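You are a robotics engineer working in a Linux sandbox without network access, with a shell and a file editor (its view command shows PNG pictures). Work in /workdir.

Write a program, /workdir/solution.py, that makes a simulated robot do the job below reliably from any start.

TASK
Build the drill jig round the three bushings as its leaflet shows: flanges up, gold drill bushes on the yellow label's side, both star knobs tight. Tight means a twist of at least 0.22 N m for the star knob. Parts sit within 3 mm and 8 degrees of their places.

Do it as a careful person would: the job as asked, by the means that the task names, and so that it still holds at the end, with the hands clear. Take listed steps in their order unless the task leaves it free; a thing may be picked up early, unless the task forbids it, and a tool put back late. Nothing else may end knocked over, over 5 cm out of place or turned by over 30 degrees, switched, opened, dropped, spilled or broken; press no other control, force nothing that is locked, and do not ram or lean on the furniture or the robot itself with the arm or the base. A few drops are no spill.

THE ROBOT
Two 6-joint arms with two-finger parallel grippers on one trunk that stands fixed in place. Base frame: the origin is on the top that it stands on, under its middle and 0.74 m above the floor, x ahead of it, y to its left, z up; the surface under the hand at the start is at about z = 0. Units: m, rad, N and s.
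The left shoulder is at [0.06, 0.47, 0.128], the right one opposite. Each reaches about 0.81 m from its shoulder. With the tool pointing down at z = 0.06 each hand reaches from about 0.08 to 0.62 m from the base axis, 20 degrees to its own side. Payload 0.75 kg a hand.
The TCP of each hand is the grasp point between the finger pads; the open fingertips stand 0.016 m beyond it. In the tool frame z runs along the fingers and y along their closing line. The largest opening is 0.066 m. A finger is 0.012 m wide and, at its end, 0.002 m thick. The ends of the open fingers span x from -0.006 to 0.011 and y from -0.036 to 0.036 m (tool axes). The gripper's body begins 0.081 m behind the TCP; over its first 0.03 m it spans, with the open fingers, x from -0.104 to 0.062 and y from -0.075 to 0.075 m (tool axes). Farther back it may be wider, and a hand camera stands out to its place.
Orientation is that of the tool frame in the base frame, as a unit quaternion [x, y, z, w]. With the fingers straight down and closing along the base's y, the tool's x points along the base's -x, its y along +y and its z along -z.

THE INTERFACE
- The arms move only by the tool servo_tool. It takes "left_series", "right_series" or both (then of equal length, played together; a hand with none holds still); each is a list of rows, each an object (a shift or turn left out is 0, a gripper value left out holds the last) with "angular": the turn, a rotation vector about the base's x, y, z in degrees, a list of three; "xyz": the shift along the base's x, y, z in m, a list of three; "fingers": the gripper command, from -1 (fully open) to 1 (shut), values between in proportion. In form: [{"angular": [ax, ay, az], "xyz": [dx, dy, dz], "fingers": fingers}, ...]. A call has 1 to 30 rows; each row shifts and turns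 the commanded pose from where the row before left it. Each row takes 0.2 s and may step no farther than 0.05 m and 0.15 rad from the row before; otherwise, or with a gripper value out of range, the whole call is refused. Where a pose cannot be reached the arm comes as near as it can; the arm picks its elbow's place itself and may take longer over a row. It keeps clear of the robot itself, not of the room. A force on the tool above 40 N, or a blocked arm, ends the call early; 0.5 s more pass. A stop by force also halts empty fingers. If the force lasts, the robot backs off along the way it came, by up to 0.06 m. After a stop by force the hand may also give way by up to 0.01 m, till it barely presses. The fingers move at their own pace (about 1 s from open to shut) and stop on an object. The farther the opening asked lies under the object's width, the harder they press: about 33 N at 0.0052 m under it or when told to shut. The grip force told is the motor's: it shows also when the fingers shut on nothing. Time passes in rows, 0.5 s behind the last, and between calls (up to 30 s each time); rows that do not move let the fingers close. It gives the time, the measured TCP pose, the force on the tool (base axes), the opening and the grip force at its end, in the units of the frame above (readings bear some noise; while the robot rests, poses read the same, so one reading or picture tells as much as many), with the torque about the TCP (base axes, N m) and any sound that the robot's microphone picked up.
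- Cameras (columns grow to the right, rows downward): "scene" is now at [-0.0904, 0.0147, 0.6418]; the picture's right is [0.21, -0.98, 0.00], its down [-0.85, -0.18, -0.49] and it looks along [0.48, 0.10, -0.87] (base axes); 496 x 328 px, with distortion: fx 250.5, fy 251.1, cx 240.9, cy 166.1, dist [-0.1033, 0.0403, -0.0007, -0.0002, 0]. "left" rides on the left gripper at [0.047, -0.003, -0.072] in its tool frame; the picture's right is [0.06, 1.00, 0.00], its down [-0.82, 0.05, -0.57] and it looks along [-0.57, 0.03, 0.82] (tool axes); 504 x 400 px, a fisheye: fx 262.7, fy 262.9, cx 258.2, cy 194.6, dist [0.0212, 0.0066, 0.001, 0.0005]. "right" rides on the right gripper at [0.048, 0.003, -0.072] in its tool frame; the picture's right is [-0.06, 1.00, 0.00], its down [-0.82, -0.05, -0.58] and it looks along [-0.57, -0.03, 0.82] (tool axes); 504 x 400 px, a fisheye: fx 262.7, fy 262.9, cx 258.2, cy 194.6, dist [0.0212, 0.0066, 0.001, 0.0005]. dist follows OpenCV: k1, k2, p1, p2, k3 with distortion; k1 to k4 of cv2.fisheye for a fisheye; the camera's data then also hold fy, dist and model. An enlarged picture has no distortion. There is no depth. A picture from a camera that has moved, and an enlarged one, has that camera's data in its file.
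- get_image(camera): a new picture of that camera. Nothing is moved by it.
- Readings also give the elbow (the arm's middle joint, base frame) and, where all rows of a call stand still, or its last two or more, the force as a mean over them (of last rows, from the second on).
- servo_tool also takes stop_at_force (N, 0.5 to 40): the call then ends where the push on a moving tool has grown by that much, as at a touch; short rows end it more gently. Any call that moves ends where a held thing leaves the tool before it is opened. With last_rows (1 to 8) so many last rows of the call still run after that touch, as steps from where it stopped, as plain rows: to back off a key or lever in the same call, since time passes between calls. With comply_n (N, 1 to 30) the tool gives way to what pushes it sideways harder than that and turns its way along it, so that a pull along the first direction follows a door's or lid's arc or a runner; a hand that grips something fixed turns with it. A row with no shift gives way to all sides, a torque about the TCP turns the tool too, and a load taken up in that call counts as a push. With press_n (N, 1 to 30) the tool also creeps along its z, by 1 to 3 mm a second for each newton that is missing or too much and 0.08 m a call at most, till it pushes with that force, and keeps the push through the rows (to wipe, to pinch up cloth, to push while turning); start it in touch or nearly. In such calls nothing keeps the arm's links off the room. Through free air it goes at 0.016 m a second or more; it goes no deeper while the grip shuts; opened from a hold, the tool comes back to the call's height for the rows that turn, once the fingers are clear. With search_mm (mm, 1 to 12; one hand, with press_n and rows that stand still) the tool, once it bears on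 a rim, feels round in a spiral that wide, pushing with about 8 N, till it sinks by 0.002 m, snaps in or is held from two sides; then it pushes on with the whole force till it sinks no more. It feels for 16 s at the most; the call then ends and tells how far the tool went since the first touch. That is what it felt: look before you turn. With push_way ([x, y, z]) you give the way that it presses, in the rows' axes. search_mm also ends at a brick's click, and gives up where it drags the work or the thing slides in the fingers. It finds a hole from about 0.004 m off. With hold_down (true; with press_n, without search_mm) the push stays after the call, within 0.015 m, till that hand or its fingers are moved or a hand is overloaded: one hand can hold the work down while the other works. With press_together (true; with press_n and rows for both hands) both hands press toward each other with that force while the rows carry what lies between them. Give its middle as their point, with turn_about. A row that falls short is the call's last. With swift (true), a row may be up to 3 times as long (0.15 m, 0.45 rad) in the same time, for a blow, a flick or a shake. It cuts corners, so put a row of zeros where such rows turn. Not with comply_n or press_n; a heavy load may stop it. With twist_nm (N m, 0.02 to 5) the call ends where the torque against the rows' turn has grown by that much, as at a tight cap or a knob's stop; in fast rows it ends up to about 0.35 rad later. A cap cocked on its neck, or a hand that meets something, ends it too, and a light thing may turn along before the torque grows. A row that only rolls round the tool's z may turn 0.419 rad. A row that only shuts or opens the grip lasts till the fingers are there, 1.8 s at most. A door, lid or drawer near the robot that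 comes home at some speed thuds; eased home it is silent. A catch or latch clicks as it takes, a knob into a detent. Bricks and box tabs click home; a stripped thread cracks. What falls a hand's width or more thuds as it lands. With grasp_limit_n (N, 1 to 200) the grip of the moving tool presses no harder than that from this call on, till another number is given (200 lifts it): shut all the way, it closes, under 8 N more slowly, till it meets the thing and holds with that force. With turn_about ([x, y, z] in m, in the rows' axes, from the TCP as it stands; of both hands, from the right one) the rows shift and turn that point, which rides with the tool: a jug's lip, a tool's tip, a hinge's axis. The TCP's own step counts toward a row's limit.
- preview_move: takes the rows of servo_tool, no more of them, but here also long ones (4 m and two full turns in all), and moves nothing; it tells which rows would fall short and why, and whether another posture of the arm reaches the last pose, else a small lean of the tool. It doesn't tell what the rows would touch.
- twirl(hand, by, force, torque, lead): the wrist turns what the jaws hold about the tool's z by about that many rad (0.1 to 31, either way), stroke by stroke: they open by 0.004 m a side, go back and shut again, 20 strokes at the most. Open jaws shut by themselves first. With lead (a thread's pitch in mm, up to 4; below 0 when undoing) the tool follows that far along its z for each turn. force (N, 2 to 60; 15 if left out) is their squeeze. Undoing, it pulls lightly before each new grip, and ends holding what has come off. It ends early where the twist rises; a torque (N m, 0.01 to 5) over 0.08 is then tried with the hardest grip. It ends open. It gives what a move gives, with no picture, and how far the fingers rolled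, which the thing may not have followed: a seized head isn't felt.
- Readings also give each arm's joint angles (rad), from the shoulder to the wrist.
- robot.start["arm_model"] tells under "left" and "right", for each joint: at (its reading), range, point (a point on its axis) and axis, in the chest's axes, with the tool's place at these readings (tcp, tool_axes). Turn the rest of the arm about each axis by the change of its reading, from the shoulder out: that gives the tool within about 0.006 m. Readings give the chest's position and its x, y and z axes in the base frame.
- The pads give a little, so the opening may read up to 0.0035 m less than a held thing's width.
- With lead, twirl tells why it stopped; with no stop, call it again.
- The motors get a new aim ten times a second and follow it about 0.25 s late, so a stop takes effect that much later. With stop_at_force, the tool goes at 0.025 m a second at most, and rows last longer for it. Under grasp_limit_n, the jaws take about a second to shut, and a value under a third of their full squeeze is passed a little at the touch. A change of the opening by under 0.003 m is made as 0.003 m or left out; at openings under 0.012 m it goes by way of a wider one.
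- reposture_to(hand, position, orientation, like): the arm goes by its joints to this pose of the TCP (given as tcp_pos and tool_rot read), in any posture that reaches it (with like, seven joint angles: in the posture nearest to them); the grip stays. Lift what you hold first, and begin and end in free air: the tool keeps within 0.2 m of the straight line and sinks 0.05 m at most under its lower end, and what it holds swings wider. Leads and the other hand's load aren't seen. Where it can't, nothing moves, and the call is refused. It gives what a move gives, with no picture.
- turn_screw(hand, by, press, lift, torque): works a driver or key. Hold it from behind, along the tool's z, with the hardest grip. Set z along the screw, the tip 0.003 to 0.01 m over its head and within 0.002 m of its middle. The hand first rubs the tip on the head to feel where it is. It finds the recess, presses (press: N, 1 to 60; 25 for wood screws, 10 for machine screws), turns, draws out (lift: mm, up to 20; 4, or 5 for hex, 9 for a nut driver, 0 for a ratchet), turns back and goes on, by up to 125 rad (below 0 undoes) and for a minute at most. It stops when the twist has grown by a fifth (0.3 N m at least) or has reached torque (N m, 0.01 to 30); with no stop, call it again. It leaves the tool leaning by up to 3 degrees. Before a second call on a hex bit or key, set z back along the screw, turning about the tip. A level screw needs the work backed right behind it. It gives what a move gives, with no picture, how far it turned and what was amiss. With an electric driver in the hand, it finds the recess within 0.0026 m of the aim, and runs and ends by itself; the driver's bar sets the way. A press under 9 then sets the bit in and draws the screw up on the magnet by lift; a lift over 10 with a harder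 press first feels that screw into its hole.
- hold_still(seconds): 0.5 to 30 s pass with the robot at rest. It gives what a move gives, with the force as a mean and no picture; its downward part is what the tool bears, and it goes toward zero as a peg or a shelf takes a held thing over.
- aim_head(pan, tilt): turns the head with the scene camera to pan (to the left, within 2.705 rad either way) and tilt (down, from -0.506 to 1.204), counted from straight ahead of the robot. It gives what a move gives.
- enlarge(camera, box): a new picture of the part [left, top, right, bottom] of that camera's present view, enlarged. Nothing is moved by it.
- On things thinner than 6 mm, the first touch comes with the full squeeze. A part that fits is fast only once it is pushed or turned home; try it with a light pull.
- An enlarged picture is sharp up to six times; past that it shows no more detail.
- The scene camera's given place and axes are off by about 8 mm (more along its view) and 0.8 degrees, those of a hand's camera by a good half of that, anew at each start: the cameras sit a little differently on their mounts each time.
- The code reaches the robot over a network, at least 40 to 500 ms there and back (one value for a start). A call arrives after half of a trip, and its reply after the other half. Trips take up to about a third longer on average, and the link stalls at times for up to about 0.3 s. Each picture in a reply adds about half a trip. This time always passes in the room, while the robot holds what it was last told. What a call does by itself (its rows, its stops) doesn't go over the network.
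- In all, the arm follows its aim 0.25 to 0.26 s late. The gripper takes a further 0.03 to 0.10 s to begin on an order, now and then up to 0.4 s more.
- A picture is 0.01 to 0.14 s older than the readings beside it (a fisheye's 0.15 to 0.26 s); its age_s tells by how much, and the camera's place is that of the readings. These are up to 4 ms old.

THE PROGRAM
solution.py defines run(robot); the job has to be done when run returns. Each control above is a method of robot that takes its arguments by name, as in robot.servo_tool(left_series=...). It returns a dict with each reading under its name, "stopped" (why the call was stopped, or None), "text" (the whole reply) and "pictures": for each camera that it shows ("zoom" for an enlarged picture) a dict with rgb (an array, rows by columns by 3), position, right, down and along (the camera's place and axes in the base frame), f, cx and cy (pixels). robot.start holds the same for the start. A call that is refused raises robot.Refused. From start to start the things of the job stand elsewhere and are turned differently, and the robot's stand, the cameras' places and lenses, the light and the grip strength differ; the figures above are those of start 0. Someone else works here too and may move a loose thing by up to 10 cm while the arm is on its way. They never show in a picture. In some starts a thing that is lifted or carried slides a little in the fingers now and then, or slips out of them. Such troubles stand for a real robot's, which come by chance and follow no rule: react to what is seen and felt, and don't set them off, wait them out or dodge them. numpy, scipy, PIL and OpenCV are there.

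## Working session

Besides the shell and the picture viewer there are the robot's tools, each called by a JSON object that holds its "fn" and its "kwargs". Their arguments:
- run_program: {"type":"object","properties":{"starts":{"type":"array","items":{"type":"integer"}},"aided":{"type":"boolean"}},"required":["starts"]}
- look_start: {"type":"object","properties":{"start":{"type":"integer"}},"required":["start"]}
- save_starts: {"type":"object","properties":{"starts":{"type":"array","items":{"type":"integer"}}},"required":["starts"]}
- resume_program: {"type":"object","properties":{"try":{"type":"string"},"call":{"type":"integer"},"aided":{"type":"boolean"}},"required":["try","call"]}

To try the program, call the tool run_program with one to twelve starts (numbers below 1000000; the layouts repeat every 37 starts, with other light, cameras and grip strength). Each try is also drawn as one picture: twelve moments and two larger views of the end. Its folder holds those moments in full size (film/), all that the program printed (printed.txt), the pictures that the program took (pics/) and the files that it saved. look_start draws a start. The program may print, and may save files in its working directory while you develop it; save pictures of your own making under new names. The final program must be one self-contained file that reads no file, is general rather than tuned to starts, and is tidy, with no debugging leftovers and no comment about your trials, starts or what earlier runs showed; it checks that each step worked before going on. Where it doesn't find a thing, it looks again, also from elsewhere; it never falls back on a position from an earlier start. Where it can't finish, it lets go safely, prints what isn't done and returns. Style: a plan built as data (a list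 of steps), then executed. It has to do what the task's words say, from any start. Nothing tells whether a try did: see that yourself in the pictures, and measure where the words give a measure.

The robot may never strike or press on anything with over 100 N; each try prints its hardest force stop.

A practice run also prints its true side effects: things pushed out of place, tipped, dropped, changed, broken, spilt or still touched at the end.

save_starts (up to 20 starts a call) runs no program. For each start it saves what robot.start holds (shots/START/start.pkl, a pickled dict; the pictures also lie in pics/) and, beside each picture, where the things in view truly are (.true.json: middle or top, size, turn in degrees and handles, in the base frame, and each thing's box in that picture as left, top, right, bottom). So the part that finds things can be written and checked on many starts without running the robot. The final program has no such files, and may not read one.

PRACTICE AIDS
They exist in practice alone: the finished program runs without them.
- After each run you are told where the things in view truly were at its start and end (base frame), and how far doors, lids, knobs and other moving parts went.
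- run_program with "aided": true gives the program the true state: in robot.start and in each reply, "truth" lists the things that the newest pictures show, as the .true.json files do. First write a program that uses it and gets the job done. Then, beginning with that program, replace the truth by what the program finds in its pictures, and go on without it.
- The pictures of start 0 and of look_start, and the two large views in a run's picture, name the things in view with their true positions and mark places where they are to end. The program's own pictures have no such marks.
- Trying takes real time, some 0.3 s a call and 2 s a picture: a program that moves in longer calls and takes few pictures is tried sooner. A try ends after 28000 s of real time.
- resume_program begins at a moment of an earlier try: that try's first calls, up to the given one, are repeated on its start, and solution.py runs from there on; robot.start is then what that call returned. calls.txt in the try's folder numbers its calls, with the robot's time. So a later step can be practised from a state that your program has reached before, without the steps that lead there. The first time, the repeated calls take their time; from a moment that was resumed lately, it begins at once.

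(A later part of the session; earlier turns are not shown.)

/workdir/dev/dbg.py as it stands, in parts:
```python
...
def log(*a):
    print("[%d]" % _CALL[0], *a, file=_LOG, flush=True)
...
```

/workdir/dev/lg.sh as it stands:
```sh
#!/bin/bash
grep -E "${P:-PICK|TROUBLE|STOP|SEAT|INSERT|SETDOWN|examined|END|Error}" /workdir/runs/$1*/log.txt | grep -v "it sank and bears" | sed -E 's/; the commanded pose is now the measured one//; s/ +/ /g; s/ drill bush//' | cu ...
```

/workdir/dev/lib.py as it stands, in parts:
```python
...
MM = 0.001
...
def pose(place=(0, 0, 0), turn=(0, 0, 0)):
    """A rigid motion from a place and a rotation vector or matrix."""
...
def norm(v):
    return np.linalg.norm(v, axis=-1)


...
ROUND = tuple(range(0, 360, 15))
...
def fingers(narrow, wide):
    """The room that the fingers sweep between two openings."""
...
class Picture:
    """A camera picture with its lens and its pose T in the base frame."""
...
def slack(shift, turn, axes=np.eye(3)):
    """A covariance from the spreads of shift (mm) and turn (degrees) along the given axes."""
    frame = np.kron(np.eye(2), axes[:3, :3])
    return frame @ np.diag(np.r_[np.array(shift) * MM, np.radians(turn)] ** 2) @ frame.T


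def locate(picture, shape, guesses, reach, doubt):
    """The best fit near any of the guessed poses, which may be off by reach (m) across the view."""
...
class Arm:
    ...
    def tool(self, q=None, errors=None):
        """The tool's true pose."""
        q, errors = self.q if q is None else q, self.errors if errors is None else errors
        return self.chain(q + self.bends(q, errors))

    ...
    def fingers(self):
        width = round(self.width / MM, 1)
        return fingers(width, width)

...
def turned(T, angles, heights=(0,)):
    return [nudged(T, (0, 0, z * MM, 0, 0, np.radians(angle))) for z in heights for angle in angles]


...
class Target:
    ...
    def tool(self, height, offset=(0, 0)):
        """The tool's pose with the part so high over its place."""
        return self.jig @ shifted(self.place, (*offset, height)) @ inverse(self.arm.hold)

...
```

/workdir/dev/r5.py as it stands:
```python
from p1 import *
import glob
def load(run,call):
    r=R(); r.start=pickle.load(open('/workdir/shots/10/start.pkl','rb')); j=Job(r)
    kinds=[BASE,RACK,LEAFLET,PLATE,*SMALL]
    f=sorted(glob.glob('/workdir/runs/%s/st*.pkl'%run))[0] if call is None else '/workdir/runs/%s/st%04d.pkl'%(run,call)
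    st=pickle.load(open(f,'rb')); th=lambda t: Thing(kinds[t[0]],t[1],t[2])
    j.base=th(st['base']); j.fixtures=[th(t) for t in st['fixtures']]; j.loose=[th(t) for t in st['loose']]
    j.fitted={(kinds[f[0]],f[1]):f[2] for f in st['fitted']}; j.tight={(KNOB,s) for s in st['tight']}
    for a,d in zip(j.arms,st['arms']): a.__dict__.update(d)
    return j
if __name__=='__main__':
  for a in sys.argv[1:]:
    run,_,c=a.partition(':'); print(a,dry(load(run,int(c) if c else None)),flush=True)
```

{"fn": "run_program", "kwargs": {"starts": [26,27,28,29,30,31]}}

```text
start 26: the program ran to its end; ended at 2271 s after 1209 calls; force stops 0; side effects: none; picture: runs/048_start26/film.png
truly, at the start (base frame, m): jig base middle [0.335, -0.02, 0.045], turned -90.0 degrees; locating spigot middle [0.373, -0.417, 0.022], turned -103.0 degrees; undrilled bushing middle [0.47, -0.005, 0.013], turned 134.0 degrees; gold drill bush middle [0.5, -0.295, 0.011], turned -84.0 degrees; black drill bush middle [0.153, -0.036, 0.011], turned 80.0 degrees; locating spigot middle [0.576, -0.371, 0.022], turned 76.0 degrees; undrilled bushing middle [0.161, 0.159, 0.013], turned 95.0 degrees; gold drill bush middle [0.407, -0.078, 0.011], turned -96.0 degrees; black drill bush middle [0.226, -0.416, 0.011], turned -106.0 degrees; locating spigot middle [0.301, -0.406, 0.022], turned -72.0 degrees; undrilled bushing middle [0.125, -0.082, 0.013], turned 59.0 degrees; gold drill bush middle [0.443, -0.225, 0.011], turned 145.0 degrees; black drill bush middle [0.425, -0.134, 0.011], turned 81.0 degrees; bush plate middle [0.23, -0.036, 0.006], turned -88.0 degrees; spacer pillar middle [0.471, 0.216, 0.018], turned 10.0 degrees; slotted washer middle [0.257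, 0.192, 0.005], turned -122.0 degrees
truly, at the end (base frame, m): jig base middle [0.335, -0.02, 0.045], turned -90.0 degrees; gold drill bush middle [0.317, 0.042, 0.072], turned -109.0 degrees; black drill bush middle [0.353, 0.042, 0.072], turned 28.0 degrees; undrilled bushing middle [0.335, 0.042, 0.047], turned 95.0 degrees; gold drill bush middle [0.317, -0.02, 0.072], turned -81.0 degrees; black drill bush middle [0.353, -0.02, 0.072], turned 74.0 degrees; gold drill bush middle [0.317, -0.082, 0.072], turned 156.0 degrees; black drill bush middle [0.353, -0.082, 0.072], turned -144.0 degrees; bush plate middle [0.335, -0.02, 0.066], turned -90.0 degrees; spacer pillar middle [0.335, -0.135, 0.042], turned -51.0 degrees; slotted washer middle [0.335, 0.096, 0.077], turned -88.0 degrees; slotted washer middle [0.335, -0.135, 0.077], turned -89.0 degrees; star knob middle [0.335, -0.135, 0.094], turned -89.0 degrees; star knob middle [0.335, 0.095, 0.094], turned 91.0 degrees; bush block middle [0.295, -0.3, 0.011], turned -90.0 degrees; vee block middle [0.63, 0.42, 0.023], turned -80.0 degrees
Trying again: the fingers missed the spigot.
Trying again: the fingers missed the spigot.
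Trying again: the black drill bush was not seen in the fingers.
Trying again: the black drill bush was not seen in the fingers.
Trying again: the black drill bush was not seen in the fingers.
Trying again: the black drill bush was not seen in the fingers.
Trying again: the black drill bush was not seen in the fingers.
Trying again: the black drill bush was not seen in the fingers.
Trying again: the black drill bush was not seen in the fingers.
fitted 19 tight 2 real 2558 s

start 27: the program ran to its end; ended at 1202 s after 696 calls; force stops 0; side effects: none; picture: runs/048_start27/film.png
truly, at the start (base frame, m): jig base middle [0.335, -0.02, 0.045], turned -90.0 degrees; locating spigot middle [0.063, -0.322, 0.022], turned -159.0 degrees; undrilled bushing middle [0.143, 0.239, 0.013], turned 107.0 degrees; gold drill bush middle [0.511, -0.264, 0.011], turned -163.0 degrees; black drill bush middle [0.489, -0.316, 0.011], turned -176.0 degrees; locating spigot middle [0.111, -0.306, 0.022], turned -91.0 degrees; undrilled bushing middle [0.382, 0.218, 0.013], turned 108.0 degrees; gold drill bush middle [0.395, -0.369, 0.011], turned -62.0 degrees; black drill bush middle [0.295, -0.418, 0.011], turned 67.0 degrees; locating spigot middle [0.428, -0.207, 0.022], turned 85.0 degrees; undrilled bushing middle [0.301, 0.389, 0.013], turned -144.0 degrees; gold drill bush middle [0.197, -0.291, 0.011], turned 2.0 degrees; black drill bush middle [0.437, -0.4, 0.011], turned 89.0 degrees; bush plate middle [0.22, 0.018, 0.006], turned -93.0 degrees; spacer pillar middle [0.424, -0.114, 0.018], turned -5.0 degrees; slotted washer middle [0.257, 0.222, 0.005], turned -11.0 degrees
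truly, at the end (base frame, m): jig base middle [0.335, -0.02, 0.045], turned -90.0 degrees; gold drill bush middle [0.316, 0.042, 0.072], turned -176.0 degrees; black drill bush middle [0.353, -0.082, 0.072], turned -70.0 degrees; gold drill bush middle [0.317, -0.02, 0.072], turned -46.0 degrees; black drill bush middle [0.353, 0.042, 0.072], turned 144.0 degrees; undrilled bushing middle [0.335, 0.043, 0.047], turned 156.0 degrees; gold drill bush middle [0.317, -0.082, 0.072], turned 47.0 degrees; black drill bush middle [0.353, -0.02, 0.072], turned 179.0 degrees; bush plate middle [0.335, -0.02, 0.066], turned -90.0 degrees; spacer pillar middle [0.335, -0.135, 0.042], turned 11.0 degrees; slotted washer middle [0.335, -0.135, 0.077], turned -91.0 degrees; slotted washer middle [0.335, 0.095, 0.077], turned -88.0 degrees; star knob middle [0.335, -0.135, 0.094], turned 151.0 degrees; star knob middle [0.335, 0.095, 0.094], turned -150.0 degrees; bush block middle [0.295, -0.3, 0.011], turned -90.0 degrees; vee block middle [0.63, 0.42, 0.023], turned -80.0 degrees
fitted 19 tight 2 real 1344 s

start 28: the program ran to its end; ended at 2094 s after 946 calls; force stops 0; side effects: none; picture: runs/048_start28/film.png
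truly, at the start (base frame, m): jig base middle [0.335, 0.08, 0.045], turned -90.0 degrees; locating spigot middle [0.38, -0.356, 0.022], turned 76.0 degrees; undrilled bushing middle [0.311, 0.533, 0.013], turned 25.0 degrees; gold drill bush middle [0.168, 0.069, 0.011], turned -59.0 degrees; black drill bush middle [0.24, 0.136, 0.023], turned 6.0 degrees; locating spigot middle [0.501, -0.225, 0.022], turned 97.0 degrees; undrilled bushing middle [0.099, 0.309, 0.013], turned 90.0 degrees; gold drill bush middle [0.137, -0.141, 0.011], turned -79.0 degrees; black drill bush middle [0.175, 0.105, 0.011], turned 179.0 degrees; locating spigot middle [0.459, -0.097, 0.022], turned -82.0 degrees; undrilled bushing middle [0.332, 0.443, 0.013], turned -17.0 degrees; gold drill bush middle [0.463, -0.266, 0.011], turned 123.0 degrees; black drill bush middle [0.409, -0.288, 0.011], turned 10.0 degrees; bush plate middle [0.227, 0.049, 0.006], turned -90.0 degrees; spacer pillar middle [0.409, 0.308, 0.018], turned 75.0 degrees; slotted washer middle [0.47, 0.313, 0.005], turned 114.0 degrees
truly, at the end (base frame, m): jig base middle [0.335, 0.08, 0.045], turned -90.0 degrees; gold drill bush middle [0.317, 0.142, 0.072], turned -43.0 degrees; black drill bush middle [0.353, 0.142, 0.072], turned 9.0 degrees; gold drill bush middle [0.317, 0.018, 0.072], turned -95.0 degrees; black drill bush middle [0.353, 0.018, 0.072], turned -45.0 degrees; undrilled bushing middle [0.335, 0.08, 0.047], turned -62.0 degrees; gold drill bush middle [0.317, 0.08, 0.072], turned 166.0 degrees; black drill bush middle [0.353, 0.08, 0.072], turned 111.0 degrees; bush plate middle [0.335, 0.08, 0.066], turned -90.0 degrees; slotted washer middle [0.336, 0.195, 0.077], turned -90.0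 degrees; spacer pillar middle [0.335, -0.035, 0.042], turned -50.0 degrees; slotted washer middle [0.336, -0.035, 0.077], turned -91.0 degrees; star knob middle [0.335, 0.195, 0.094], turned 29.0 degrees; star knob middle [0.335, -0.035, 0.094], turned -30.0 degrees; bush block middle [0.295, -0.2, 0.011], turned -90.0 degrees; vee block middle [0.63, 0.52, 0.023], turned -80.0 degrees
Trying again: the right arm was stopped in row 6 (right hand): the held thing left the tool; the commanded pose is now the measured one.
Trying again: the fingers missed the spigot.
Trying again: the fingers missed the spigot.
Trying again: the right arm was stopped in row 5 (right hand): the held thing left the tool; the commanded pose is now the measured one.
Trying again: the left arm was stopped in row 4 (left hand): the held thing left the tool; the commanded pose is now the measured one.
Trying again: the left arm was stopped in row 6 (left hand): the held thing left the tool; the commanded pose is now the measured one.
fitted 19 tight 2 real 2416 s

start 29: the program ran to its end; ended at 1343 s after 760 calls; force stops 0; side effects: none; picture: runs/048_start29/film.png
truly, at the start (base frame, m): jig base middle [0.32, -0.039, 0.045], turned 83.0 degrees; locating spigot middle [0.375, -0.452, 0.022], turned 72.0 degrees; undrilled bushing middle [0.077, 0.241, 0.013], turned 60.0 degrees; gold drill bush middle [0.484, -0.069, 0.011], turned 111.0 degrees; black drill bush middle [0.276, -0.209, 0.011], turned 119.0 degrees; locating spigot middle [0.035, -0.224, 0.022], turned 29.0 degrees; undrilled bushing middle [0.381, 0.258, 0.013], turned -133.0 degrees; gold drill bush middle [0.123, -0.09, 0.023], turned -96.0 degrees; black drill bush middle [0.401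, -0.039, 0.011], turned -98.0 degrees; locating spigot middle [0.146, -0.169, 0.022], turned -11.0 degrees; undrilled bushing middle [0.571, 0.26, 0.013], turned 114.0 degrees; gold drill bush middle [0.428, -0.389, 0.011], turned -164.0 degrees; black drill bush middle [0.225, -0.213, 0.011], turned -75.0 degrees; bush plate middle [0.148, 0.009, 0.006], turned 76.0 degrees; spacer pillar middle [0.218, 0.191, 0.018], turned 135.0 degrees; slotted washer middle [0.303, 0.26, 0.005], turned -176.0 degrees
truly, at the end (base frame, m): jig base middle [0.32, -0.039, 0.045], turned 83.0 degrees; undrilled bushing middle [0.328, 0.023, 0.047], turned 68.0 degrees; gold drill bush middle [0.346, 0.021, 0.072], turned 119.0 degrees; black drill bush middle [0.303, -0.036, 0.072], turned 98.0 degrees; gold drill bush middle [0.332, -0.101, 0.083], turned 114.0 degrees; black drill bush middle [0.295, -0.098, 0.072], turned 44.0 degrees; gold drill bush middle [0.338, -0.041, 0.072], turned -81.0 degrees; black drill bush middle [0.31, 0.025, 0.072], turned -66.0 degrees; bush plate middle [0.32, -0.039, 0.066], turned 83.0 degrees; slotted washer middle [0.333, 0.076, 0.077], turned 83.0 degrees; spacer pillar middle [0.306, -0.153, 0.042], turned 44.0 degrees; slotted washer middle [0.306, -0.153, 0.077], turned 84.0 degrees; star knob middle [0.334, 0.075, 0.094], turned 24.0 degrees; star knob middle [0.306, -0.153, 0.094], turned -35.0 degrees; bush block middle [0.295, -0.3, 0.011], turned -90.0 degrees; vee block middle [0.63, 0.42, 0.023], turned -80.0 degrees
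Trying again: the right arm was stopped in row 7 (right hand): the held thing left the tool; the commanded pose is now the measured one.
fitted 19 tight 2 real 1607 s

start 30: the program ran to its end; ended at 1466 s after 720 calls; force stops 0; side effects: none; picture: runs/048_start30/film.png
truly, at the start (base frame, m): jig base middle [0.335, -0.02, 0.045], turned -90.0 degrees; locating spigot middle [0.124, -0.079, 0.022], turned -132.0 degrees; undrilled bushing middle [0.105, 0.008, 0.013], turned -95.0 degrees; gold drill bush middle [0.194, -0.334, 0.011], turned 146.0 degrees; black drill bush middle [0.422, 0.068, 0.011], turned 77.0 degrees; locating spigot middle [0.069, -0.165, 0.022], turned -119.0 degrees; undrilled bushing middle [0.279, 0.3, 0.013], turned -102.0 degrees; gold drill bush middle [0.493, -0.251, 0.011], turned -16.0 degrees; black drill bush middle [0.311, -0.203, 0.011], turned -32.0 degrees; locating spigot middle [0.164, -0.239, 0.022], turned 109.0 degrees; undrilled bushing middle [0.28, 0.406, 0.013], turned 150.0 degrees; gold drill bush middle [0.449, -0.189, 0.011], turned -132.0 degrees; black drill bush middle [0.467, -0.132, 0.011], turned 28.0 degrees; bush plate middle [0.226, 0.028, 0.006], turned -88.0 degrees; spacer pillar middle [0.366, 0.264, 0.018], turned 113.0 degrees; slotted washer middle [0.505, 0.374, 0.005], turned 48.0 degrees
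truly, at the end (base frame, m): jig base middle [0.335, -0.02, 0.045], turned -90.0 degrees; gold drill bush middle [0.317, -0.082, 0.072], turned 131.0 degrees; black drill bush middle [0.353, 0.042, 0.072], turned 48.0 degrees; gold drill bush middle [0.316, 0.042, 0.072], turned -63.0 degrees; black drill bush middle [0.353, -0.02, 0.072], turned 12.0 degrees; gold drill bush middle [0.317, -0.02, 0.072], turned -147.0 degrees; black drill bush middle [0.353, -0.082, 0.072], turned 79.0 degrees; bush plate middle [0.335, -0.02, 0.066], turned -90.0 degrees; slotted washer middle [0.335, 0.095, 0.077], turned -89.0 degrees; spacer pillar middle [0.335, -0.135, 0.042], turned -162.0 degrees; slotted washer middle [0.335, -0.135, 0.077], turned -91.0 degrees; star knob middle [0.334, 0.095, 0.094], turned 151.0 degrees; star knob middle [0.335, -0.135, 0.094], turned -31.0 degrees; bush block middle [0.295, -0.3, 0.011], turned -90.0 degrees; vee block middle [0.63, 0.42, 0.023], turned -80.0 degrees; vee block middle [0.645, 0.505, 0.023], turned -97.0 degrees
fitted 19 tight 2 real 1639 s

start 31: the program ran to its end; ended at 1289 s after 715 calls; force stops 0; side effects: none; picture: runs/048_start31/film.png
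truly, at the start (base frame, m): jig base middle [0.335, -0.12, 0.045], turned -90.0 degrees; locating spigot middle [0.469, -0.124, 0.022], turned -33.0 degrees; undrilled bushing middle [0.253, 0.085, 0.013], turned 111.0 degrees; gold drill bush middle [0.479, -0.298, 0.011], turned -41.0 degrees; black drill bush middle [0.506, -0.39, 0.011], turned 76.0 degrees; locating spigot middle [0.15, -0.196, 0.022], turned 152.0 degrees; undrilled bushing middle [0.234, 0.22, 0.013], turned -74.0 degrees; gold drill bush middle [0.43, -0.469, 0.011], turned -175.0 degrees; black drill bush middle [0.133, -0.154, 0.011], turned -85.0 degrees; locating spigot middle [0.097, -0.296, 0.022], turned -114.0 degrees; undrilled bushing middle [0.098, 0.251, 0.013], turned -172.0 degrees; gold drill bush middle [0.311, -0.532, 0.011], turned 21.0 degrees; black drill bush middle [0.266, -0.138, 0.011], turned 90.0 degrees; bush plate middle [0.225, -0.12, 0.006], turned -90.0 degrees; spacer pillar middle [0.325, 0.203, 0.018], turned 144.0 degrees; slotted washer middle [0.392, 0.21, 0.005], turned 126.0 degrees
truly, at the end (base frame, m): jig base middle [0.335, -0.12, 0.045], turned -90.0 degrees; gold drill bush middle [0.317, -0.058, 0.072], turned -99.0 degrees; black drill bush middle [0.353, -0.12, 0.072], turned 138.0 degrees; gold drill bush middle [0.317, -0.12, 0.072], turned -99.0 degrees; black drill bush middle [0.353, -0.057, 0.072], turned -145.0 degrees; gold drill bush middle [0.317, -0.181, 0.072], turned 65.0 degrees; black drill bush middle [0.353, -0.181, 0.072], turned 180.0 degrees; bush plate middle [0.335, -0.12, 0.066], turned -90.0 degrees; slotted washer middle [0.335, -0.235, 0.077], turned -89.0 degrees; spacer pillar middle [0.335, -0.235,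 0.042], turned -119.0 degrees; slotted washer middle [0.335, -0.005, 0.077], turned -89.0 degrees; star knob middle [0.335, -0.235, 0.094], turned 31.0 degrees; star knob middle [0.335, -0.005, 0.094], turned 150.0 degrees; bush block middle [0.295, -0.4, 0.011], turned -90.0 degrees; vee block middle [0.645, 0.405, 0.023], turned -97.0 degrees; vee block middle [0.63, 0.32, 0.023], turned -80.0 degrees
fitted 19 tight 2 real 1545 s
```

```bash
cd /workdir/dev; N=300 ./lg.sh 048_start29 | tail -44 | head -30
```

```text
[390] SETDOWN
[399] PICK t=678 right washer at [160. 39. 5.] pitch 0 lean 0.00 yaw 30 -> [ 297. -158. 72.] cost 0.45 open 50
[408] examined washer [160. 40. 6.] 0 0.77 -> 0.69
[424] INSERT True [-115. 0. 72.] at [-114.77 -0.26 73.55] tilt [ 0.08 -0.43] yaw -89.9 F [-2. -1. 11.]
[429] SEAT washer 0.81 [ 0.2 -0.06 -0.15] 0.2
[429] PICK t=731 left star knob at [427. 79. 13.] pitch 0 lean 0.00 yaw 144 -> [327. 70. 81.] cost 0.18 open 53
[436] examined star knob [428. 80. 11.] 0 0.76 -> 0.86
[452] INSERT True [115. 0. 81.] at [114.4 -2.4 87.36] tilt [-0.44 0.96] yaw -179.0 F [1. 3. 8.]
[457] SEAT star knob 0.79 [-0.64 -0.32 6.44] 1.1
[457] PICK t=781 right star knob at [ 456. -232. 13.] pitch 0 lean 0.00 yaw -126 -> [ 299. -157. 81.] cost 0.14 open 53
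[465] examined star knob [ 457. -232. 12.] 0 0.74 -> 0.78
[481] INSERT True [-115. 0. 81.] at [-112.47 -0.65 90.24] tilt [-1.73 0.68] yaw 120.5 F [-1. 4. 7.]
[486] SEAT star knob 0.74 [-0.15 -0.43 5.2 ] 0.1
[491] SEAT star knob 0.74 [-0.39 0.72 6.48] 0.1
[527] servo_tool STOP: stopped in row 4 (right hand): the torque grew by the amount asked []
[538] SEAT star knob 0.74 [-0.52 0.67 -0.33] 32.3
[545] SEAT star knob 0.69 [ 0.15 -0.27 7.81] 1.0
[582] servo_tool STOP: stopped in row 4 (left hand): the torque grew by the amount asked []
[594] SEAT star knob 0.68 [-0.04 -0.38 0.95] 31.1
[594] PICK t=1060 right gold at [ 105. -144. 10.] pitch 0 lean 0.00 yaw -75 -> [ 323. -108. 61.] cost 0.35 open 31
[601] examined gold [ 108. -147. 3.] 0 0.76 -> 0.50
[617] INSERT True [-62. -18. 61.] at [-60.9 -18.15 63.56] tilt [-0.53 -0.06] yaw 15.0 F [-1. -0. 18.]
[622] SEAT gold 0.47 [ 1. -0.15 1.61] -0.1
[622] PICK t=1109 right gold at [ 419. -395. 11.] pitch 0 lean 0.00 yaw -105 -> [331. -46. 61.] cost 0.48 open 31
[627] examined gold [ 420. -395. 10.] 0 0.74 -> 0.78
[643] INSERT True [ 0. -18. 61.] at [ 0.46 -17.88 62.15] tilt [-0.41 -0.2 ] yaw 74.9 F [-1. -2. 1.]
[649] SEAT gold 0.67 [-0.33 0.13 0.83] -0.0
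[649] PICK t=1157 right gold at [475. -75. 11.] pitch 0 lean -0.25 yaw 75 -> [339. 15. 61.] cost 0.95 open 31
[654] examined gold [476. -73. 11.] 0 0.72 -> 0.74
[670] INSERT True [ 62. -18. 61.] at [ 63.65 -18.62 63.52] tilt [-0.51 0.07] yaw 179.8 F [-3. -2. 9.]
```

```bash
cd /workdir/dev; N=300 P="PICK|TROUBLE|examined|see best|hold " ./lg.sh 048_start26 | grep -A4 -B4 "TROUBLE" | head -60
```

```text
[65] see best sup 0.60 n 428 d [-0.3 0.55 0.6 ] [ 0.03 0.16 -0. ]
[65] hold [ 3.12 0.21 11.46] axis [-0.06 -0.15] 
[77] PICK t=160 right spigot at [ 307. -406. 22.] pitch 0 lean 0.00 yaw -105 -> [344. -19. 10.] cost 0.58 open 32
[82] examined spigot [ 309. -406. 24.] 0 0.59 -> 0.86
[86] TROUBLE the fingers missed the spigot
[105] examined spigot [-90. 89. 9.] 90 0.46 -> 0.00
[120] examined spigot [-53. 401. 10.] 103 0.34 -> 0.00
[130] examined spigot [281. 652. 22.] 103 0.35 -> 0.00
[131] examined spigot [114. 380. 23.] 0 0.31 -> 0.00
--
[153] see best sup 0.76 n 529 d [ 0.54 0.09 -1.97] [ 0.3 -0.23 0. ]
[153] hold [ 3.46 0.2 14.48] axis [-0.26 0.06] 
[165] PICK t=357 right spigot at [ 239. -457. 16.] pitch 103 lean 0.21 yaw -154 -> [115. 65. 17.] cost 2.17 open 32
[171] examined spigot [ 242. -457. 14.] 103 0.65 -> 0.57
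[175] TROUBLE the fingers missed the spigot
[194] examined spigot [ 233. -449. 14.] 103 0.46 -> 0.68
[195] examined spigot [ 300. -374. 10.] 90 0.40 -> 0.00
[196] examined spigot [ 255. -374. 7.] 90 0.40 -> 0.16
[197] examined spigot [ 271. -374. 11.] 90 0.38 -> 0.16
--
[855] examined black [162. -34. 2.] 0 0.63 -> 0.46
[864] see best sup 0.22 n 153 d [-0.11 -1.15 0.01] [-0.52 -0.2 0.01]
[864] see best sup 0.25 n 171 d [-2.16 -7.06 10.33] [-24.46 7.02 -0.26]
[864] hold [ 3.11 -0. 12.78] axis [0.07 0.15] 
[864] TROUBLE the black was not seen in the fingers
[867] see best sup 0.21 n 144 d [-0.39 -1.1 0.03] [-0.58 -0.07 0.01]
[867] see best sup 0.20 n 135 d [-0.96 -1.98 4.39] [-8.19 4.14 0.19]
[867] hold [ 3.11 -0. 12.78] axis [0.07 0.15] 
[889] PICK t=1710 left black at [158. -35. 11.] pitch 0 lean 0.00 yaw 90 -> [361. 43. 61.] cost 0.36 open 31
[894] examined black [163. -36. 3.] 0 0.66 -> 0.46
[904] see best sup 0.24 n 170 d [ 0.15 0.24 -2.79] [-0.02 -0.17 0. ]
[904] see best sup 0.26 n 171 d [ 1.53 -6.03 6.28] [-22.99 -6.09 -0.15]
[904] hold [ 4.04 -0. 12.23] axis [0.03 0.12] 
[904] TROUBLE the black was not seen in the fingers
[907] see best sup 0.22 n 159 d [ 0.2 0.14 -2.8 ] [-0.1 -0.12 0. ]
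[907] see best sup 0.19 n 126 d [ 0.15 -0.32 -2.21] [0.24 0.11 0. ]
[907] hold [ 4.04 -0. 12.23] axis [0.03 0.12] 
[928] PICK t=1772 left black at [159. -36. 11.] pitch 0 lean 0.00 yaw 30 -> [361. 44. 61.] cost 0.41 open 31
[934] examined black [164. -38. 3.] 0 0.68 -> 0.50
[943] see best sup 0.23 n 160 d [-0.07 -0.33 -0.65] [-0.42 0.12 0.01]
[943] see best sup 0.23 n 160 d [-1.03 -0.76 4.06] [-4.75 8.3 0.06]
[943] hold [ 3.06 0. 11.3 ] axis [-0.14 0.04] 
[943] TROUBLE the black was not seen in the fingers
[946] see best sup 0.20 n 139 d [-0.07 -0.33 -0.64] [-0.41 0.17 -0. ]
[946] see best sup 0.20 n 139 d [-0.08 -0.3 1.37] [-0.41 0.18 -0. ]
[946] hold [ 3.06 0. 11.3 ] axis [-0.14 0.04] 
[969] PICK t=1834 left black at [160. -37. 11.] pitch 0 lean 0.00 yaw 105 -> [362. 43. 61.] cost 0.43 open 31
[974] examined black [164. -38. 3.] 0 0.66 -> 0.49
[983] see best sup 0.20 n 141 d [ 0.55 -0.19 0.92] [-0.03 -0.11 0. ]
[983] see best sup 0.25 n 177 d [ 2.71 -2.44 7.91] [-15.91 -16.3 0.39]
[983] hold [ 2.98 0. 11.55] axis [ 0.32 -0.18] 
[983] TROUBLE the black was not seen in the fingers
[986] see best sup 0.20 n 144 d [ 0.38 -0.42 0.91] [-0.04 -0.09 0. ]
[986] see best sup 0.26 n 171 d [ 1.39 -5.17 4.08] [-22.39 -5.71 -0.11]
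[986] hold [ 2.98 0. 11.55] axis [ 0.32 -0.18] 
[1009] PICK t=1897 left black at [159. -38. 11.] pitch 0 lean 0.00 yaw 15 -> [361. 43. 61.] cost 0.52 open 31
[1015] examined black [165. -40. 2.] 0 0.66 -> 0.51
[1024] see best sup 0.21 n 151 d [-0.66 -0.23 -0.34] [-0.27 0.59 0.02]
[1024] see best sup 0.23 n 152 d [-8.17 0.13 6.5 ] [ 0.44 24.82 0.04]
[1024] hold [ 3.78 0. 12.52] axis [-0.06 0.12] 
```

```bash
cd /workdir/dev; cat util.py | head -40; ls ../runs/048_start29/pics | sed -n '200,208p'; grep -n "" ../runs/048_start29/calls.txt | sed -n '600,603p' | cut -c1-150; cat src/30_vision.py | sed -n '95,186p'
```

```text
import sys, json, pickle, glob
sys.path.insert(0,'/workdir/dev')
import lib
from lib import *
np.set_printoptions(precision=4, suppress=True, linewidth=200)
def load(path):
    d=json.load(open(path.replace('.png','.json'))); d['rgb']=cv2.imread(path)[...,::-1].copy(); return d
def draw(pic,items,scale=1,gain=1.0,spacing=5):
    im=cv2.resize(pic.rgb,None,fx=scale,fy=scale,interpolation=cv2.INTER_CUBIC)
    if gain!=1: im=(255*(im/255.)**(1/gain)).astype(np.uint8)
    im=np.ascontiguousarray(im)
    for shape,T in items:
        for u in pic.outline(shape,T,spacing)[1]:
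            cv2.circle(im,tuple(np.round(((u+.5)*scale-.5)*8).astype(int)),5,(0,255,0),-1,cv2.LINE_AA,3)
    return im
def sheet(ims,cols,out='/workdir/m.png'):
    h=max(i.shape[0] for i in ims); w=max(i.shape[1] for i in ims)
    W=np.zeros((h*((len(ims)+cols-1)//cols),w*cols,3),np.uint8)
    for k,i in enumerate(ims): W[h*(k//cols):h*(k//cols)+i.shape[0],w*(k%cols):w*(k%cols)+i.shape[1]]=i
    cv2.imwrite(out,W[...,::-1])
def scatter(sets,xr,yr,size=(250,220),title=''):
    im=np.full((size[1],size[0],3),255,np.uint8)
    f=lambda x,y:(int((x-xr[0])/(xr[1]-xr[0])*(size[0]-1)),int((yr[1]-y)/(yr[1]-yr[0])*(size[1]-1)))
    for rg,ax in((xr,0),(yr,1)):
        st=min([s for s in(.01,.02,.05,.1,.2,.5,1,2,5,10,20,50,100) if (rg[1]-rg[0])/s<=14])
        for v in np.arange(np.ceil(rg[0]/st),rg[1]/st)*st:
            a,b=(f(v,yr[0]),f(v,yr[1])) if ax==0 else (f(xr[0],v),f(xr[1],v))
            cv2.line(im,a,b,(120,120,120) if abs(v)<1e-9 else (225,225,225))
        title+=' d%g'%st
    for (x,y),c in sets:
        for p in zip(np.atleast_1d(x),np.atleast_1d(y)): cv2.circle(im,f(*p),2,c,-1)
    cv2.putText(im,title,(3,12),0,0.4,(0,0,0)); cv2.rectangle(im,(0,0),(size[0]-1,size[1]-1),(0,0,0)); return im
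def geofit(make,g,views,reaches=(5,4,3,2,1.5,1.5),fixed=(),spread=1.0,quiet=False):
    """views: list of [picture, T, slack]; returns g and refined poses"""
    g=np.array(g,float); g0=g.copy(); Ts=[v[1] for v in views]
    for reach in reaches:
        H=np.eye(len(g))/spread**2; b=H@(g0-g); sup=[]; sh=make(*g); shs=[make(*(g+1e-4*e)) for e in np.eye(len(g))]
        for k,(p,T0,sl) in enumerate(views):
            rr=reach*max(1,0.25*MM/p.pixel_size(Ts[k][:3,3]))
            f=refine(p,sh,Ts[k],sl,(rr,rr)); T=Ts[k]=f.T; sup.append(f.support)
413_left.png
423_left.json
423_left.png
424_zoom.json
424_zoom.png
429_zoom.json
429_zoom.png
437_zoom.json
437_zoom.png
600:600 1083.2 s servo_tool
601:601 1083.3 s enlarge
602:602 1084.5 s servo_tool
603:603 1086.1 s servo_tool

    def nearest_edges(self, pixels, normals, reach):
        """How far along each normal the best edge lies, and whether there is one."""
        t = np.arange(-reach - 1.5, reach + 1.6, 0.5)
        spots = pixels[:, None] + t[:, None] * normals[:, None]
        side = normals[:, None, ::-1] * [-1, 1]
        strip = sum(cv2.remap(self.light, np.float32(spots + k * side), None, cv2.INTER_CUBIC, None, cv2.BORDER_REPLICATE)
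                    for k in (-1, 0, 1)) / 3
        slope, t = norm(strip[:, 2:] - strip[:, :-2]), t[2:-2]
        before, at, after = slope[:, :-2], slope[:, 1:-1], slope[:, 2:]
        contrast = at / (norm(strip[:, 2:-2]) + 0.03)
        merit = (at >= before) * (at > after) * (contrast > 0.05) * np.minimum(contrast, 0.2) * np.exp(-(t / reach) ** 2)
        best = np.arange(len(pixels)), merit.argmax(1)
        bend = np.minimum(before[best] - 2 * at[best] + after[best], -1e-9)
        return t[best[1]] + 0.25 * (before[best] - after[best]) / bend, merit[best] > 0


@dataclass
class Fit:
    """A shape's pose as found in a picture."""
    T: np.ndarray
    support: float = 0.0
    count: int = 0
    information: np.ndarray = None


def best_shift(picture, pixels, normals, reach, shrink):
    """The pixel shift within reach that lays an outline best on the picture's edges, and its score."""
    if len(pixels) < 12:
        return np.zeros(2), 0.0
    r = int(np.ceil(reach / shrink))
    field = np.pad(picture.edge_field(shrink), r + 1)
    windows = np.lib.stride_tricks.sliding_window_view(field, (2 * r + 1, 2 * r + 1))
    total = np.zeros((2 * r + 1, 2 * r + 1), np.complex64)
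    turns = ((normals[:, 0] - 1j * normals[:, 1]) ** 2).astype(np.complex64)
    for (x, y), turn in zip(np.round(pixels / shrink).astype(int) + 1, turns):
        total += turn * windows[y, x]
    row, column = np.unravel_index(total.real.argmax(), total.shape)
    return (np.array([column, row]) - r) * float(shrink), total.real[row, column] / len(pixels)


def slide_onto(picture, shape, T, reach, plane=UP):
    """Slides the shape in a plane, by up to reach (m), to where it suits the picture best."""
    middle = moved(T, shape.middle)
    size = picture.pixel_size(middle)
    shrink = int(np.clip(round(max(reach / size / 25, 0.3 * MM / size)), 1, 4))
    _, pixels, normals = picture.outline(shape, T, 2 + 2 * shrink)
    shift, score = best_shift(picture, pixels, normals, reach / size, shrink)
    way = picture.rays(picture.pixels(middle) + shift)
    eye = picture.T[:3, 3]
    return shifted(T, eye + way * ((middle - eye) @ plane) / (way @ plane) - middle), score


def refine(picture, shape, T, slack, reaches=(5, 3, 2, 1.5)):
    """Fits the shape to the picture's edges. slack is the covariance of its shift and turn (base axes)."""
    root = np.linalg.cholesky(slack + 1e-12 * np.eye(6))
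    x = np.zeros(6)

    def placed(x):
        return nudged(T, root @ x)

    for reach in reaches:
        points, pixels, normals = picture.outline(shape, placed(x))
        if len(points) < 12:
            return Fit(T)
        offsets, found = picture.nearest_edges(pixels, normals, reach)
        world = moved(placed(x), points)
        arms = world - placed(x)[:3, 3]
        pull = np.stack([((picture.pixels(world + 1e-5 * e) - pixels) * normals).sum(1) for e in np.eye(3)], 1)
        jacobian = np.c_[pull, np.cross(arms, pull)] / 1e-5
        A, dx = jacobian @ root, np.zeros(6)
        for spread in np.linspace(reach / 2, max(reach / 4, 0.5), 5):
            weight = found / (1 + ((offsets - A @ dx) / spread) ** 2) ** 2 * min(1, 100 / len(points)) / spread ** 2
            dx = np.linalg.solve(A.T * weight @ A + np.eye(6), A.T * weight @ offsets - x)
        x = x + dx
    close = found & (np.abs(offsets - A @ dx) < 1)
    return Fit(placed(x), close.mean(), int(close.sum()), jacobian.T * weight @ jacobian)


def slack(shift, turn, axes=np.eye(3)):
    """A covariance from the spreads of shift (mm) and turn (degrees) along the given axes."""
    frame = np.kron(np.eye(2), axes[:3, :3])
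    return frame @ np.diag(np.r_[np.array(shift) * MM, np.radians(turn)] ** 2) @ frame.T


def locate(picture, shape, guesses, reach, doubt):
    """The best fit near any of the guessed poses, which may be off by reach (m) across the view."""
    view = unit(moved(guesses[0], shape.middle) - picture.T[:3, 3])
    tries = sorted((slide_onto(picture, shape, T, reach, view) for T in guesses), key=lambda result: -result[1])
    blur = max(1.0, 0.2 * MM / picture.pixel_size(moved(guesses[0], shape.middle)))
    reaches = [r * blur for r in (6, 4, 2.5)] + [1.5 * blur ** 0.5] * 2
    return max((refine(picture, shape, T, doubt, reaches) for T, _ in tries[:3]), key=lambda fit: fit.support)
```

```bash
cd /workdir/dev; cat > x1.py <<'EOF'
from r5 import *
import re
def pic_at(j,run,call,looks):
    side,q,w,hold=looks[call]; arm=j.arms[side=='right']; arm.q,arm.width=q,w
    f=[f for f in glob.glob('/workdir/runs/%s/pics/%03d_*.png'%(run,call))+glob.glob('/workdir/runs/%s/pics/%03d_*.png'%(run,call+1)) if 'scene' not in f]
    import util
    p=Picture(util.load(f[0])); p.T,p.blockers=arm.tool()@arm.mount,[(arm.fingers(),arm.tool())]; return arm,p,f[0]
def flip(kind,T): return T@pose(kind.shape.middle)@pose(turn=(0,np.pi,0))@pose(-kind.shape.middle)
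if __name__=='__main__':
  for run in sys.argv[1:]:
    looks=pickle.load(open('/workdir/runs/%s/looks.pkl'%run,'rb')); L=open('/workdir/runs/%s/log.txt'%run).read().split('\n'); out=[]
    for k,l in enumerate(L):
        m=re.match(r'\[(\d+)\] PICK t=\d+ \w+ (.*) at \[([^\]]*)\] pitch (\d+)',l)
        if not m: continue
        ex=next((x for x in L[k:k+14] if 'examined' in x),None)
        if not ex: continue
        j=load(run,int(m[1])); pos=np.array(m[3].split(),float)*MM; t=min(j.loose,key=lambda t:norm(t.middle-pos))
        if 180 not in t.kind.pitches: continue
        arm,p,f=pic_at(j,run,int(ex[1:ex.index(']')]),looks); s=[]
        for T in (t.T,flip(t.kind,t.T)):
            turns=[0] if t.kind.alike is ROUND and abs(T[2,2])>.9 else range(-12,13,3)
            fit=locate(p,t.kind.shape,turned(T,turns,(-4,2)),.018,slack((4,4,2),(.4,.4,4))); s.append((fit.support,fit.count,(fit.T-T)[2,3]*1e3))
        out.append('%s%s%s %.2f/%.2f'%(t.kind.name[:2],m[1],'' if m[4]=='0' else 'p'+m[4],s[0][0],s[1][0])+('!(z%.0f/%.0f)'%(s[0][2],s[1][2]) if s[1][0]>s[0][0]-.1 else ''))
    print(run,'; '.join(out),flush=True)
EOF
ls ../runs/048_start29/pics | grep -E "^(60[0-3])"; (python3 x1.py 048_start26 046_start20 046_start21 044_start92 > a.txt 2>&1 &); time python3 x1.py 048_start29 048_start28 046_start22 044_start75; sleep 15; cat a.txt
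```

```text
Traceback (most recent call last):
  File "/workdir/dev/x1.py", line 19, in <module>
    arm,p,f=pic_at(j,run,int(ex[1:ex.index(']')]),looks); s=[]
            ~~~~~~^^^^^^^^^^^^^^^^^^^^^^^^^^^^^^^^^^^^^^
  File "/workdir/dev/x1.py", line 7, in pic_at
    p=Picture(util.load(f[0])); p.T,p.blockers=arm.tool()@arm.mount,[(arm.fingers(),arm.tool())]; return arm,p,f[0]
                        ~^^^
IndexError: list index out of rangeTraceback (most recent call last):
  File "/workdir/dev/x1.py", line 19, in <module>
    arm,p,f=pic_at(j,run,int(ex[1:ex.index(']')]),looks); s=[]
            ~~~~~~^^^^^^^^^^^^^^^^^^^^^^^^^^^^^^^^^^^^^^
  File "/workdir/dev/x1.py", line 7, in pic_at
    p=Picture(util.load(f[0])); p.T,p.blockers=arm.tool()@arm.mount,[(arm.fingers(),arm.tool())]; return arm,p,f[0]
                        ~^^^
IndexError: list index out of range

real	0m0.808s
user	0m0.629s
sys	0m0.077s
```

```bash
cd /workdir/dev; ls ../runs/048_start29/pics/*.png | xargs -n1 basename | sort -n | tr '\n' ' ' | cut -c1-1500; echo; python3 -c "
import pickle; print(list(pickle.load(open('/workdir/runs/048_start29/looks.pkl','rb'))))"; grep -c . ../runs/048_start29/calls.txt;  grep -E "get_image|enlarge" ../runs/048_start29/calls.txt | cut -d' ' -f1 | tr '\n' ' ' | cut -c1-400
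```

```text
000_left.png 000_right.png 000_scene.png 012_scene.png 013_zoom.png 014_zoom.png 015_zoom.png 016_zoom.png 017_zoom.png 018_zoom.png 019_zoom.png 020_zoom.png 024_left.png 028_left.png 032_left.png 036_left.png 040_left.png 047_right.png 051_right.png 055_right.png 059_right.png 063_right.png 070_zoom.png 079_right.png 080_zoom.png 083_right.png 093_right.png 094_zoom.png 100_zoom.png 110_right.png 111_zoom.png 113_right.png 123_right.png 124_zoom.png 130_zoom.png 139_right.png 140_zoom.png 142_right.png 152_right.png 153_zoom.png 161_zoom.png 169_left.png 170_zoom.png 172_left.png 182_left.png 183_zoom.png 190_zoom.png 198_left.png 199_zoom.png 201_left.png 215_left.png 216_zoom.png 221_zoom.png 231_left.png 232_zoom.png 234_left.png 247_left.png 248_zoom.png 254_zoom.png 262_left.png 263_zoom.png 265_left.png 275_left.png 276_zoom.png 281_zoom.png 289_zoom.png 303_zoom.png 312_right.png 313_zoom.png 315_right.png 324_right.png 325_zoom.png 331_zoom.png 339_zoom.png 350_scene.png 351_zoom.png 352_zoom.png 353_zoom.png 354_zoom.png 355_zoom.png 356_zoom.png 357_zoom.png 358_zoom.png 364_right.png 370_right.png 371_zoom.png 372_zoom.png 373_zoom.png 374_right.png 380_right.png 382_right.png 384_right.png 387_right.png 389_right.png 391_right.png 395_right.png 402_zoom.png 410_left.png 411_zoom.png 413_left.png 423_left.png 424_zoom.png 429_zoom.png 437_zoom.png 453_zoom.png 461_right.png 462_zoom.png 464_right.png 473_right.png 474_zoom.png 482_zoom.png 488_left.png 489_zoom.p

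[21, 24, 27, 30, 33, 38, 41, 44, 47, 50, 55, 63, 64, 66, 75, 76, 81, 89, 90, 92, 101, 102, 107, 115, 116, 118, 127, 128, 135, 142, 143, 145, 154, 155, 161, 168, 169, 171, 184, 185, 190, 199, 200, 202, 214, 215, 220, 228, 229, 231, 240, 241, 245, 253, 266, 274, 275, 277, 286, 287, 292, 300, 323, 329, 333, 339, 341, 343, 345, 347, 349, 353, 360, 367, 368, 370, 380, 381, 386, 393, 408, 416, 417, 419, 428, 429, 436, 442, 443, 445, 456, 457, 465, 472, 473, 475, 485, 486, 490, 491, 537, 538, 544, 545, 593, 594, 601, 609, 610, 612, 621, 622, 627, 635, 636, 638, 648, 649, 654, 662, 663, 665, 674, 675, 680, 689, 690, 692, 701, 702, 707, 715, 716, 718, 728, 729, 735, 743, 744, 746, 755, 756]
760
10 11 12 13 14 15 16 17 18 21 24 27 30 33 38 41 44 47 50 55 63 64 66 75 76 81 89 90 92 101 102 107 115 116 118 127 128 135 142 143 145 154 155 161 168 169 171 184 185 190 199 200 202 214 215 220 228 229 231 240 241 245 253 266 274 275 277 286 287 292 300 310 311 312 313 314 315 316 317 318 323 329 330 331 332 333 339 341 343 345 347 349 353 360 367 368 370 380 381 386 393 408 416 417 419 428 429 4
```

```bash
cd /workdir/dev; python3 - <<'EOF'
s=open('x1.py').read()
a=s.index("    f=[f for f in glob"); b=s.index("    import util")
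s=s[:a]+"    f=[files(run)[call]]\n"+s[b:]
s=s.replace("def pic_at(","""@lru_cache(None)
def files(run):
    d='/workdir/runs/'+run; fs=sorted((f for f in glob.glob(d+'/pics/*.png') if '/000_' not in f),key=lambda f:int(f.split('/')[-1].split('_')[0]))
    cs=[int(l.split()[0]) for l in open(d+'/calls.txt') if 'get_image' in l or 'enlarge' in l]
    assert len(cs)==len(fs),(len(cs),len(fs)); return dict(zip(cs,fs))
def pic_at(""")
open('x1.py','w').write(s)
EOF
(python3 x1.py 048_start26 046_start20 046_start21 044_start92 > a.txt 2>&1 &); time python3 x1.py 048_start29 048_start28 046_start22 044_start75; sleep 15; cat a.txt
```

```text
048_start29 sp50 0.87/0.43; sp76 0.86/0.46; sp102 0.94/0.43; bu128 0.72/0.31; bu155 0.91/0.45; bu185 0.83/0.36; go287 0.71/0.24; st429 0.86/0.31; st457 0.78/0.35; go594 0.51/0.61!(z-7/3); go622 0.77/0.32; go649 0.74/0.46; bl675 0.52/0.24; bl702 0.58/0.38; bl729 0.83/0.44
048_start28 sp51 0.79/0.39; sp78 0.81/0.46; sp110 0.80/0.38; sp136p103 0.67/0.20; sp165p103 0.65/0.41; sp194p103 0.62/0.33; sp225p103 0.61/0.36; sp244p103 0.83/0.46; sp270 0.95/0.51; sp296p103 0.87/0.31; sp325p103 0.85/0.45; sp346 0.94/0.50; bu373 0.92/0.57; bu398 0.87/0.44; bu423 0.80/0.38; bl500 0.73/0.26; st606 0.84/0.36; st633 0.87/0.44; go771 0.67/0.23; go796 0.68/0.28; go825 0.69/0.27; bl853 0.67/0.24; bl882 0.83/0.31; bl909 0.76/0.26
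046_start22 sp50 0.84/0.46; sp76 0.71/0.38; sp102 0.82/0.43; sp123 0.88/0.47; bu151 0.76/0.31; bu179 0.77/0.36; bu207 0.75/0.34; st402 0.81/0.34; st430 0.85/0.40; st448 0.75/0.23; go594 0.71/0.24; go620 0.74/0.50; go647 0.72/0.31; go666 0.63/0.32; bl694 0.52/0.20; bl721 0.67/0.39; bl753p90 0.59/0.24; bl772p90 0.51/0.23; bl796 0.80/0.22
044_start75 sp51 0.82/0.47; sp79 0.87/0.43; sp107p90 0.68/0.39; sp130 0.88/0.44; bu158 0.84/0.46; bu184 0.71/0.37; bu210 0.84/0.39; st370 0.87/0.41; st398 0.81/0.28; st417 0.78/0.29; go555 0.69/0.27; go581 0.65/0.23; go611 0.59/0.51!(z2/-7); bl638 0.00/0.00!(z-9/-7); bl658 0.70/0.30; bl684p90 0.47/0.29; bl706 0.53/0.34; bl734p90 0.61/0.26; bl756p90 0.56/0.45; bl779 0.77/0.23
048_start26 sp51 0.79/0.38; sp77 0.87/0.46; sp139 0.79/0.44; sp165p103 0.59/0.31; sp200p103 0.64/0.42; sp222p103 0.79/0.44; sp247 0.92/0.46; bu273 0.75/0.33; bu300 0.77/0.32; bu325 0.67/0.37; st533 0.81/0.26; st559 0.81/0.34; st578 0.79/0.25; go716 0.77/0.30; go741 0.60/0.46; go766 0.71/0.52; bl793 0.86/0.46; bl820 0.61/0.21; bl847 0.46/0.52!(z-8/1); bl889 0.47/0.50!(z-8/2); bl928 0.50/0.61!(z-8/2); bl969 0.49/0.52!(z-8/2); bl1009 0.51/0.61!(z-8/2); bl1050 0.47/0.70!(z-8/2); bl1090p180 0.67/0.37; bl1110p90 0.48/0.43!(z4/4); bl1136 0.75/0.28; bl1177 0.78/0.24
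046_start20 sp61 0.90/0.57; sp89 0.76/0.46; sp116 0.95/0.37; bu143 0.03/0.02!(z5/6); bu170 0.80/0.34; bu195 0.67/0.37; bu219 0.88/0.59; go302 0.67/0.32; st439 0.80/0.35; st465 0.76/0.35; st484 0.77/0.33; go630 0.69/0.31; go658 0.71/0.22; go686 0.68/0.32; bl714 0.64/0.24; bl741 0.67/0.27; bl771p180 0.46/0.29; bl816p90 0.22/0.15!(z2/-7); bl836p180 0.58/0.20; bl880p180 0.65/0.39; bl901p90 0.49/0.15; bl925 0.54/0.45!(z0/10)
046_start21 sp50 0.82/0.44; sp77 0.90/0.46; sp106 0.86/0.46; bu134 0.79/0.46; bu160 0.80/0.32; bu185 0.85/0.30; bl265 0.58/0.26; st369 0.87/0.31; st395 0.77/0.33; go540 0.63/0.26; go567 0.67/0.26; go593 0.71/0.34; go612 0.68/0.48; bl640 0.70/0.25; bl705 0.73/0.42; bl733p180 0.45/0.24; bl754p90 0.66/0.24; bl776 0.75/0.30; bl802p90 0.65/0.29; bl821p90 0.66/0.29; bl843 0.63/0.27
044_start92 sp50 0.77/0.47; sp76 0.74/0.39; sp103 0.82/0.39; bu132 0.77/0.40; bu157 0.84/0.38; bu182 0.89/0.38; st356 0.83/0.25; st385p1 0.79/0.61; go527 0.64/0.23; go555 0.65/0.43; go588 0.69/0.39; bl617 0.65/0.39; bl646 0.85/0.35; bl671 0.71/0.34; bl690 0.63/0.26; bl716 0.54/0.18
real	0m11.977s
user	0m11.724s
sys	0m0.092s
```

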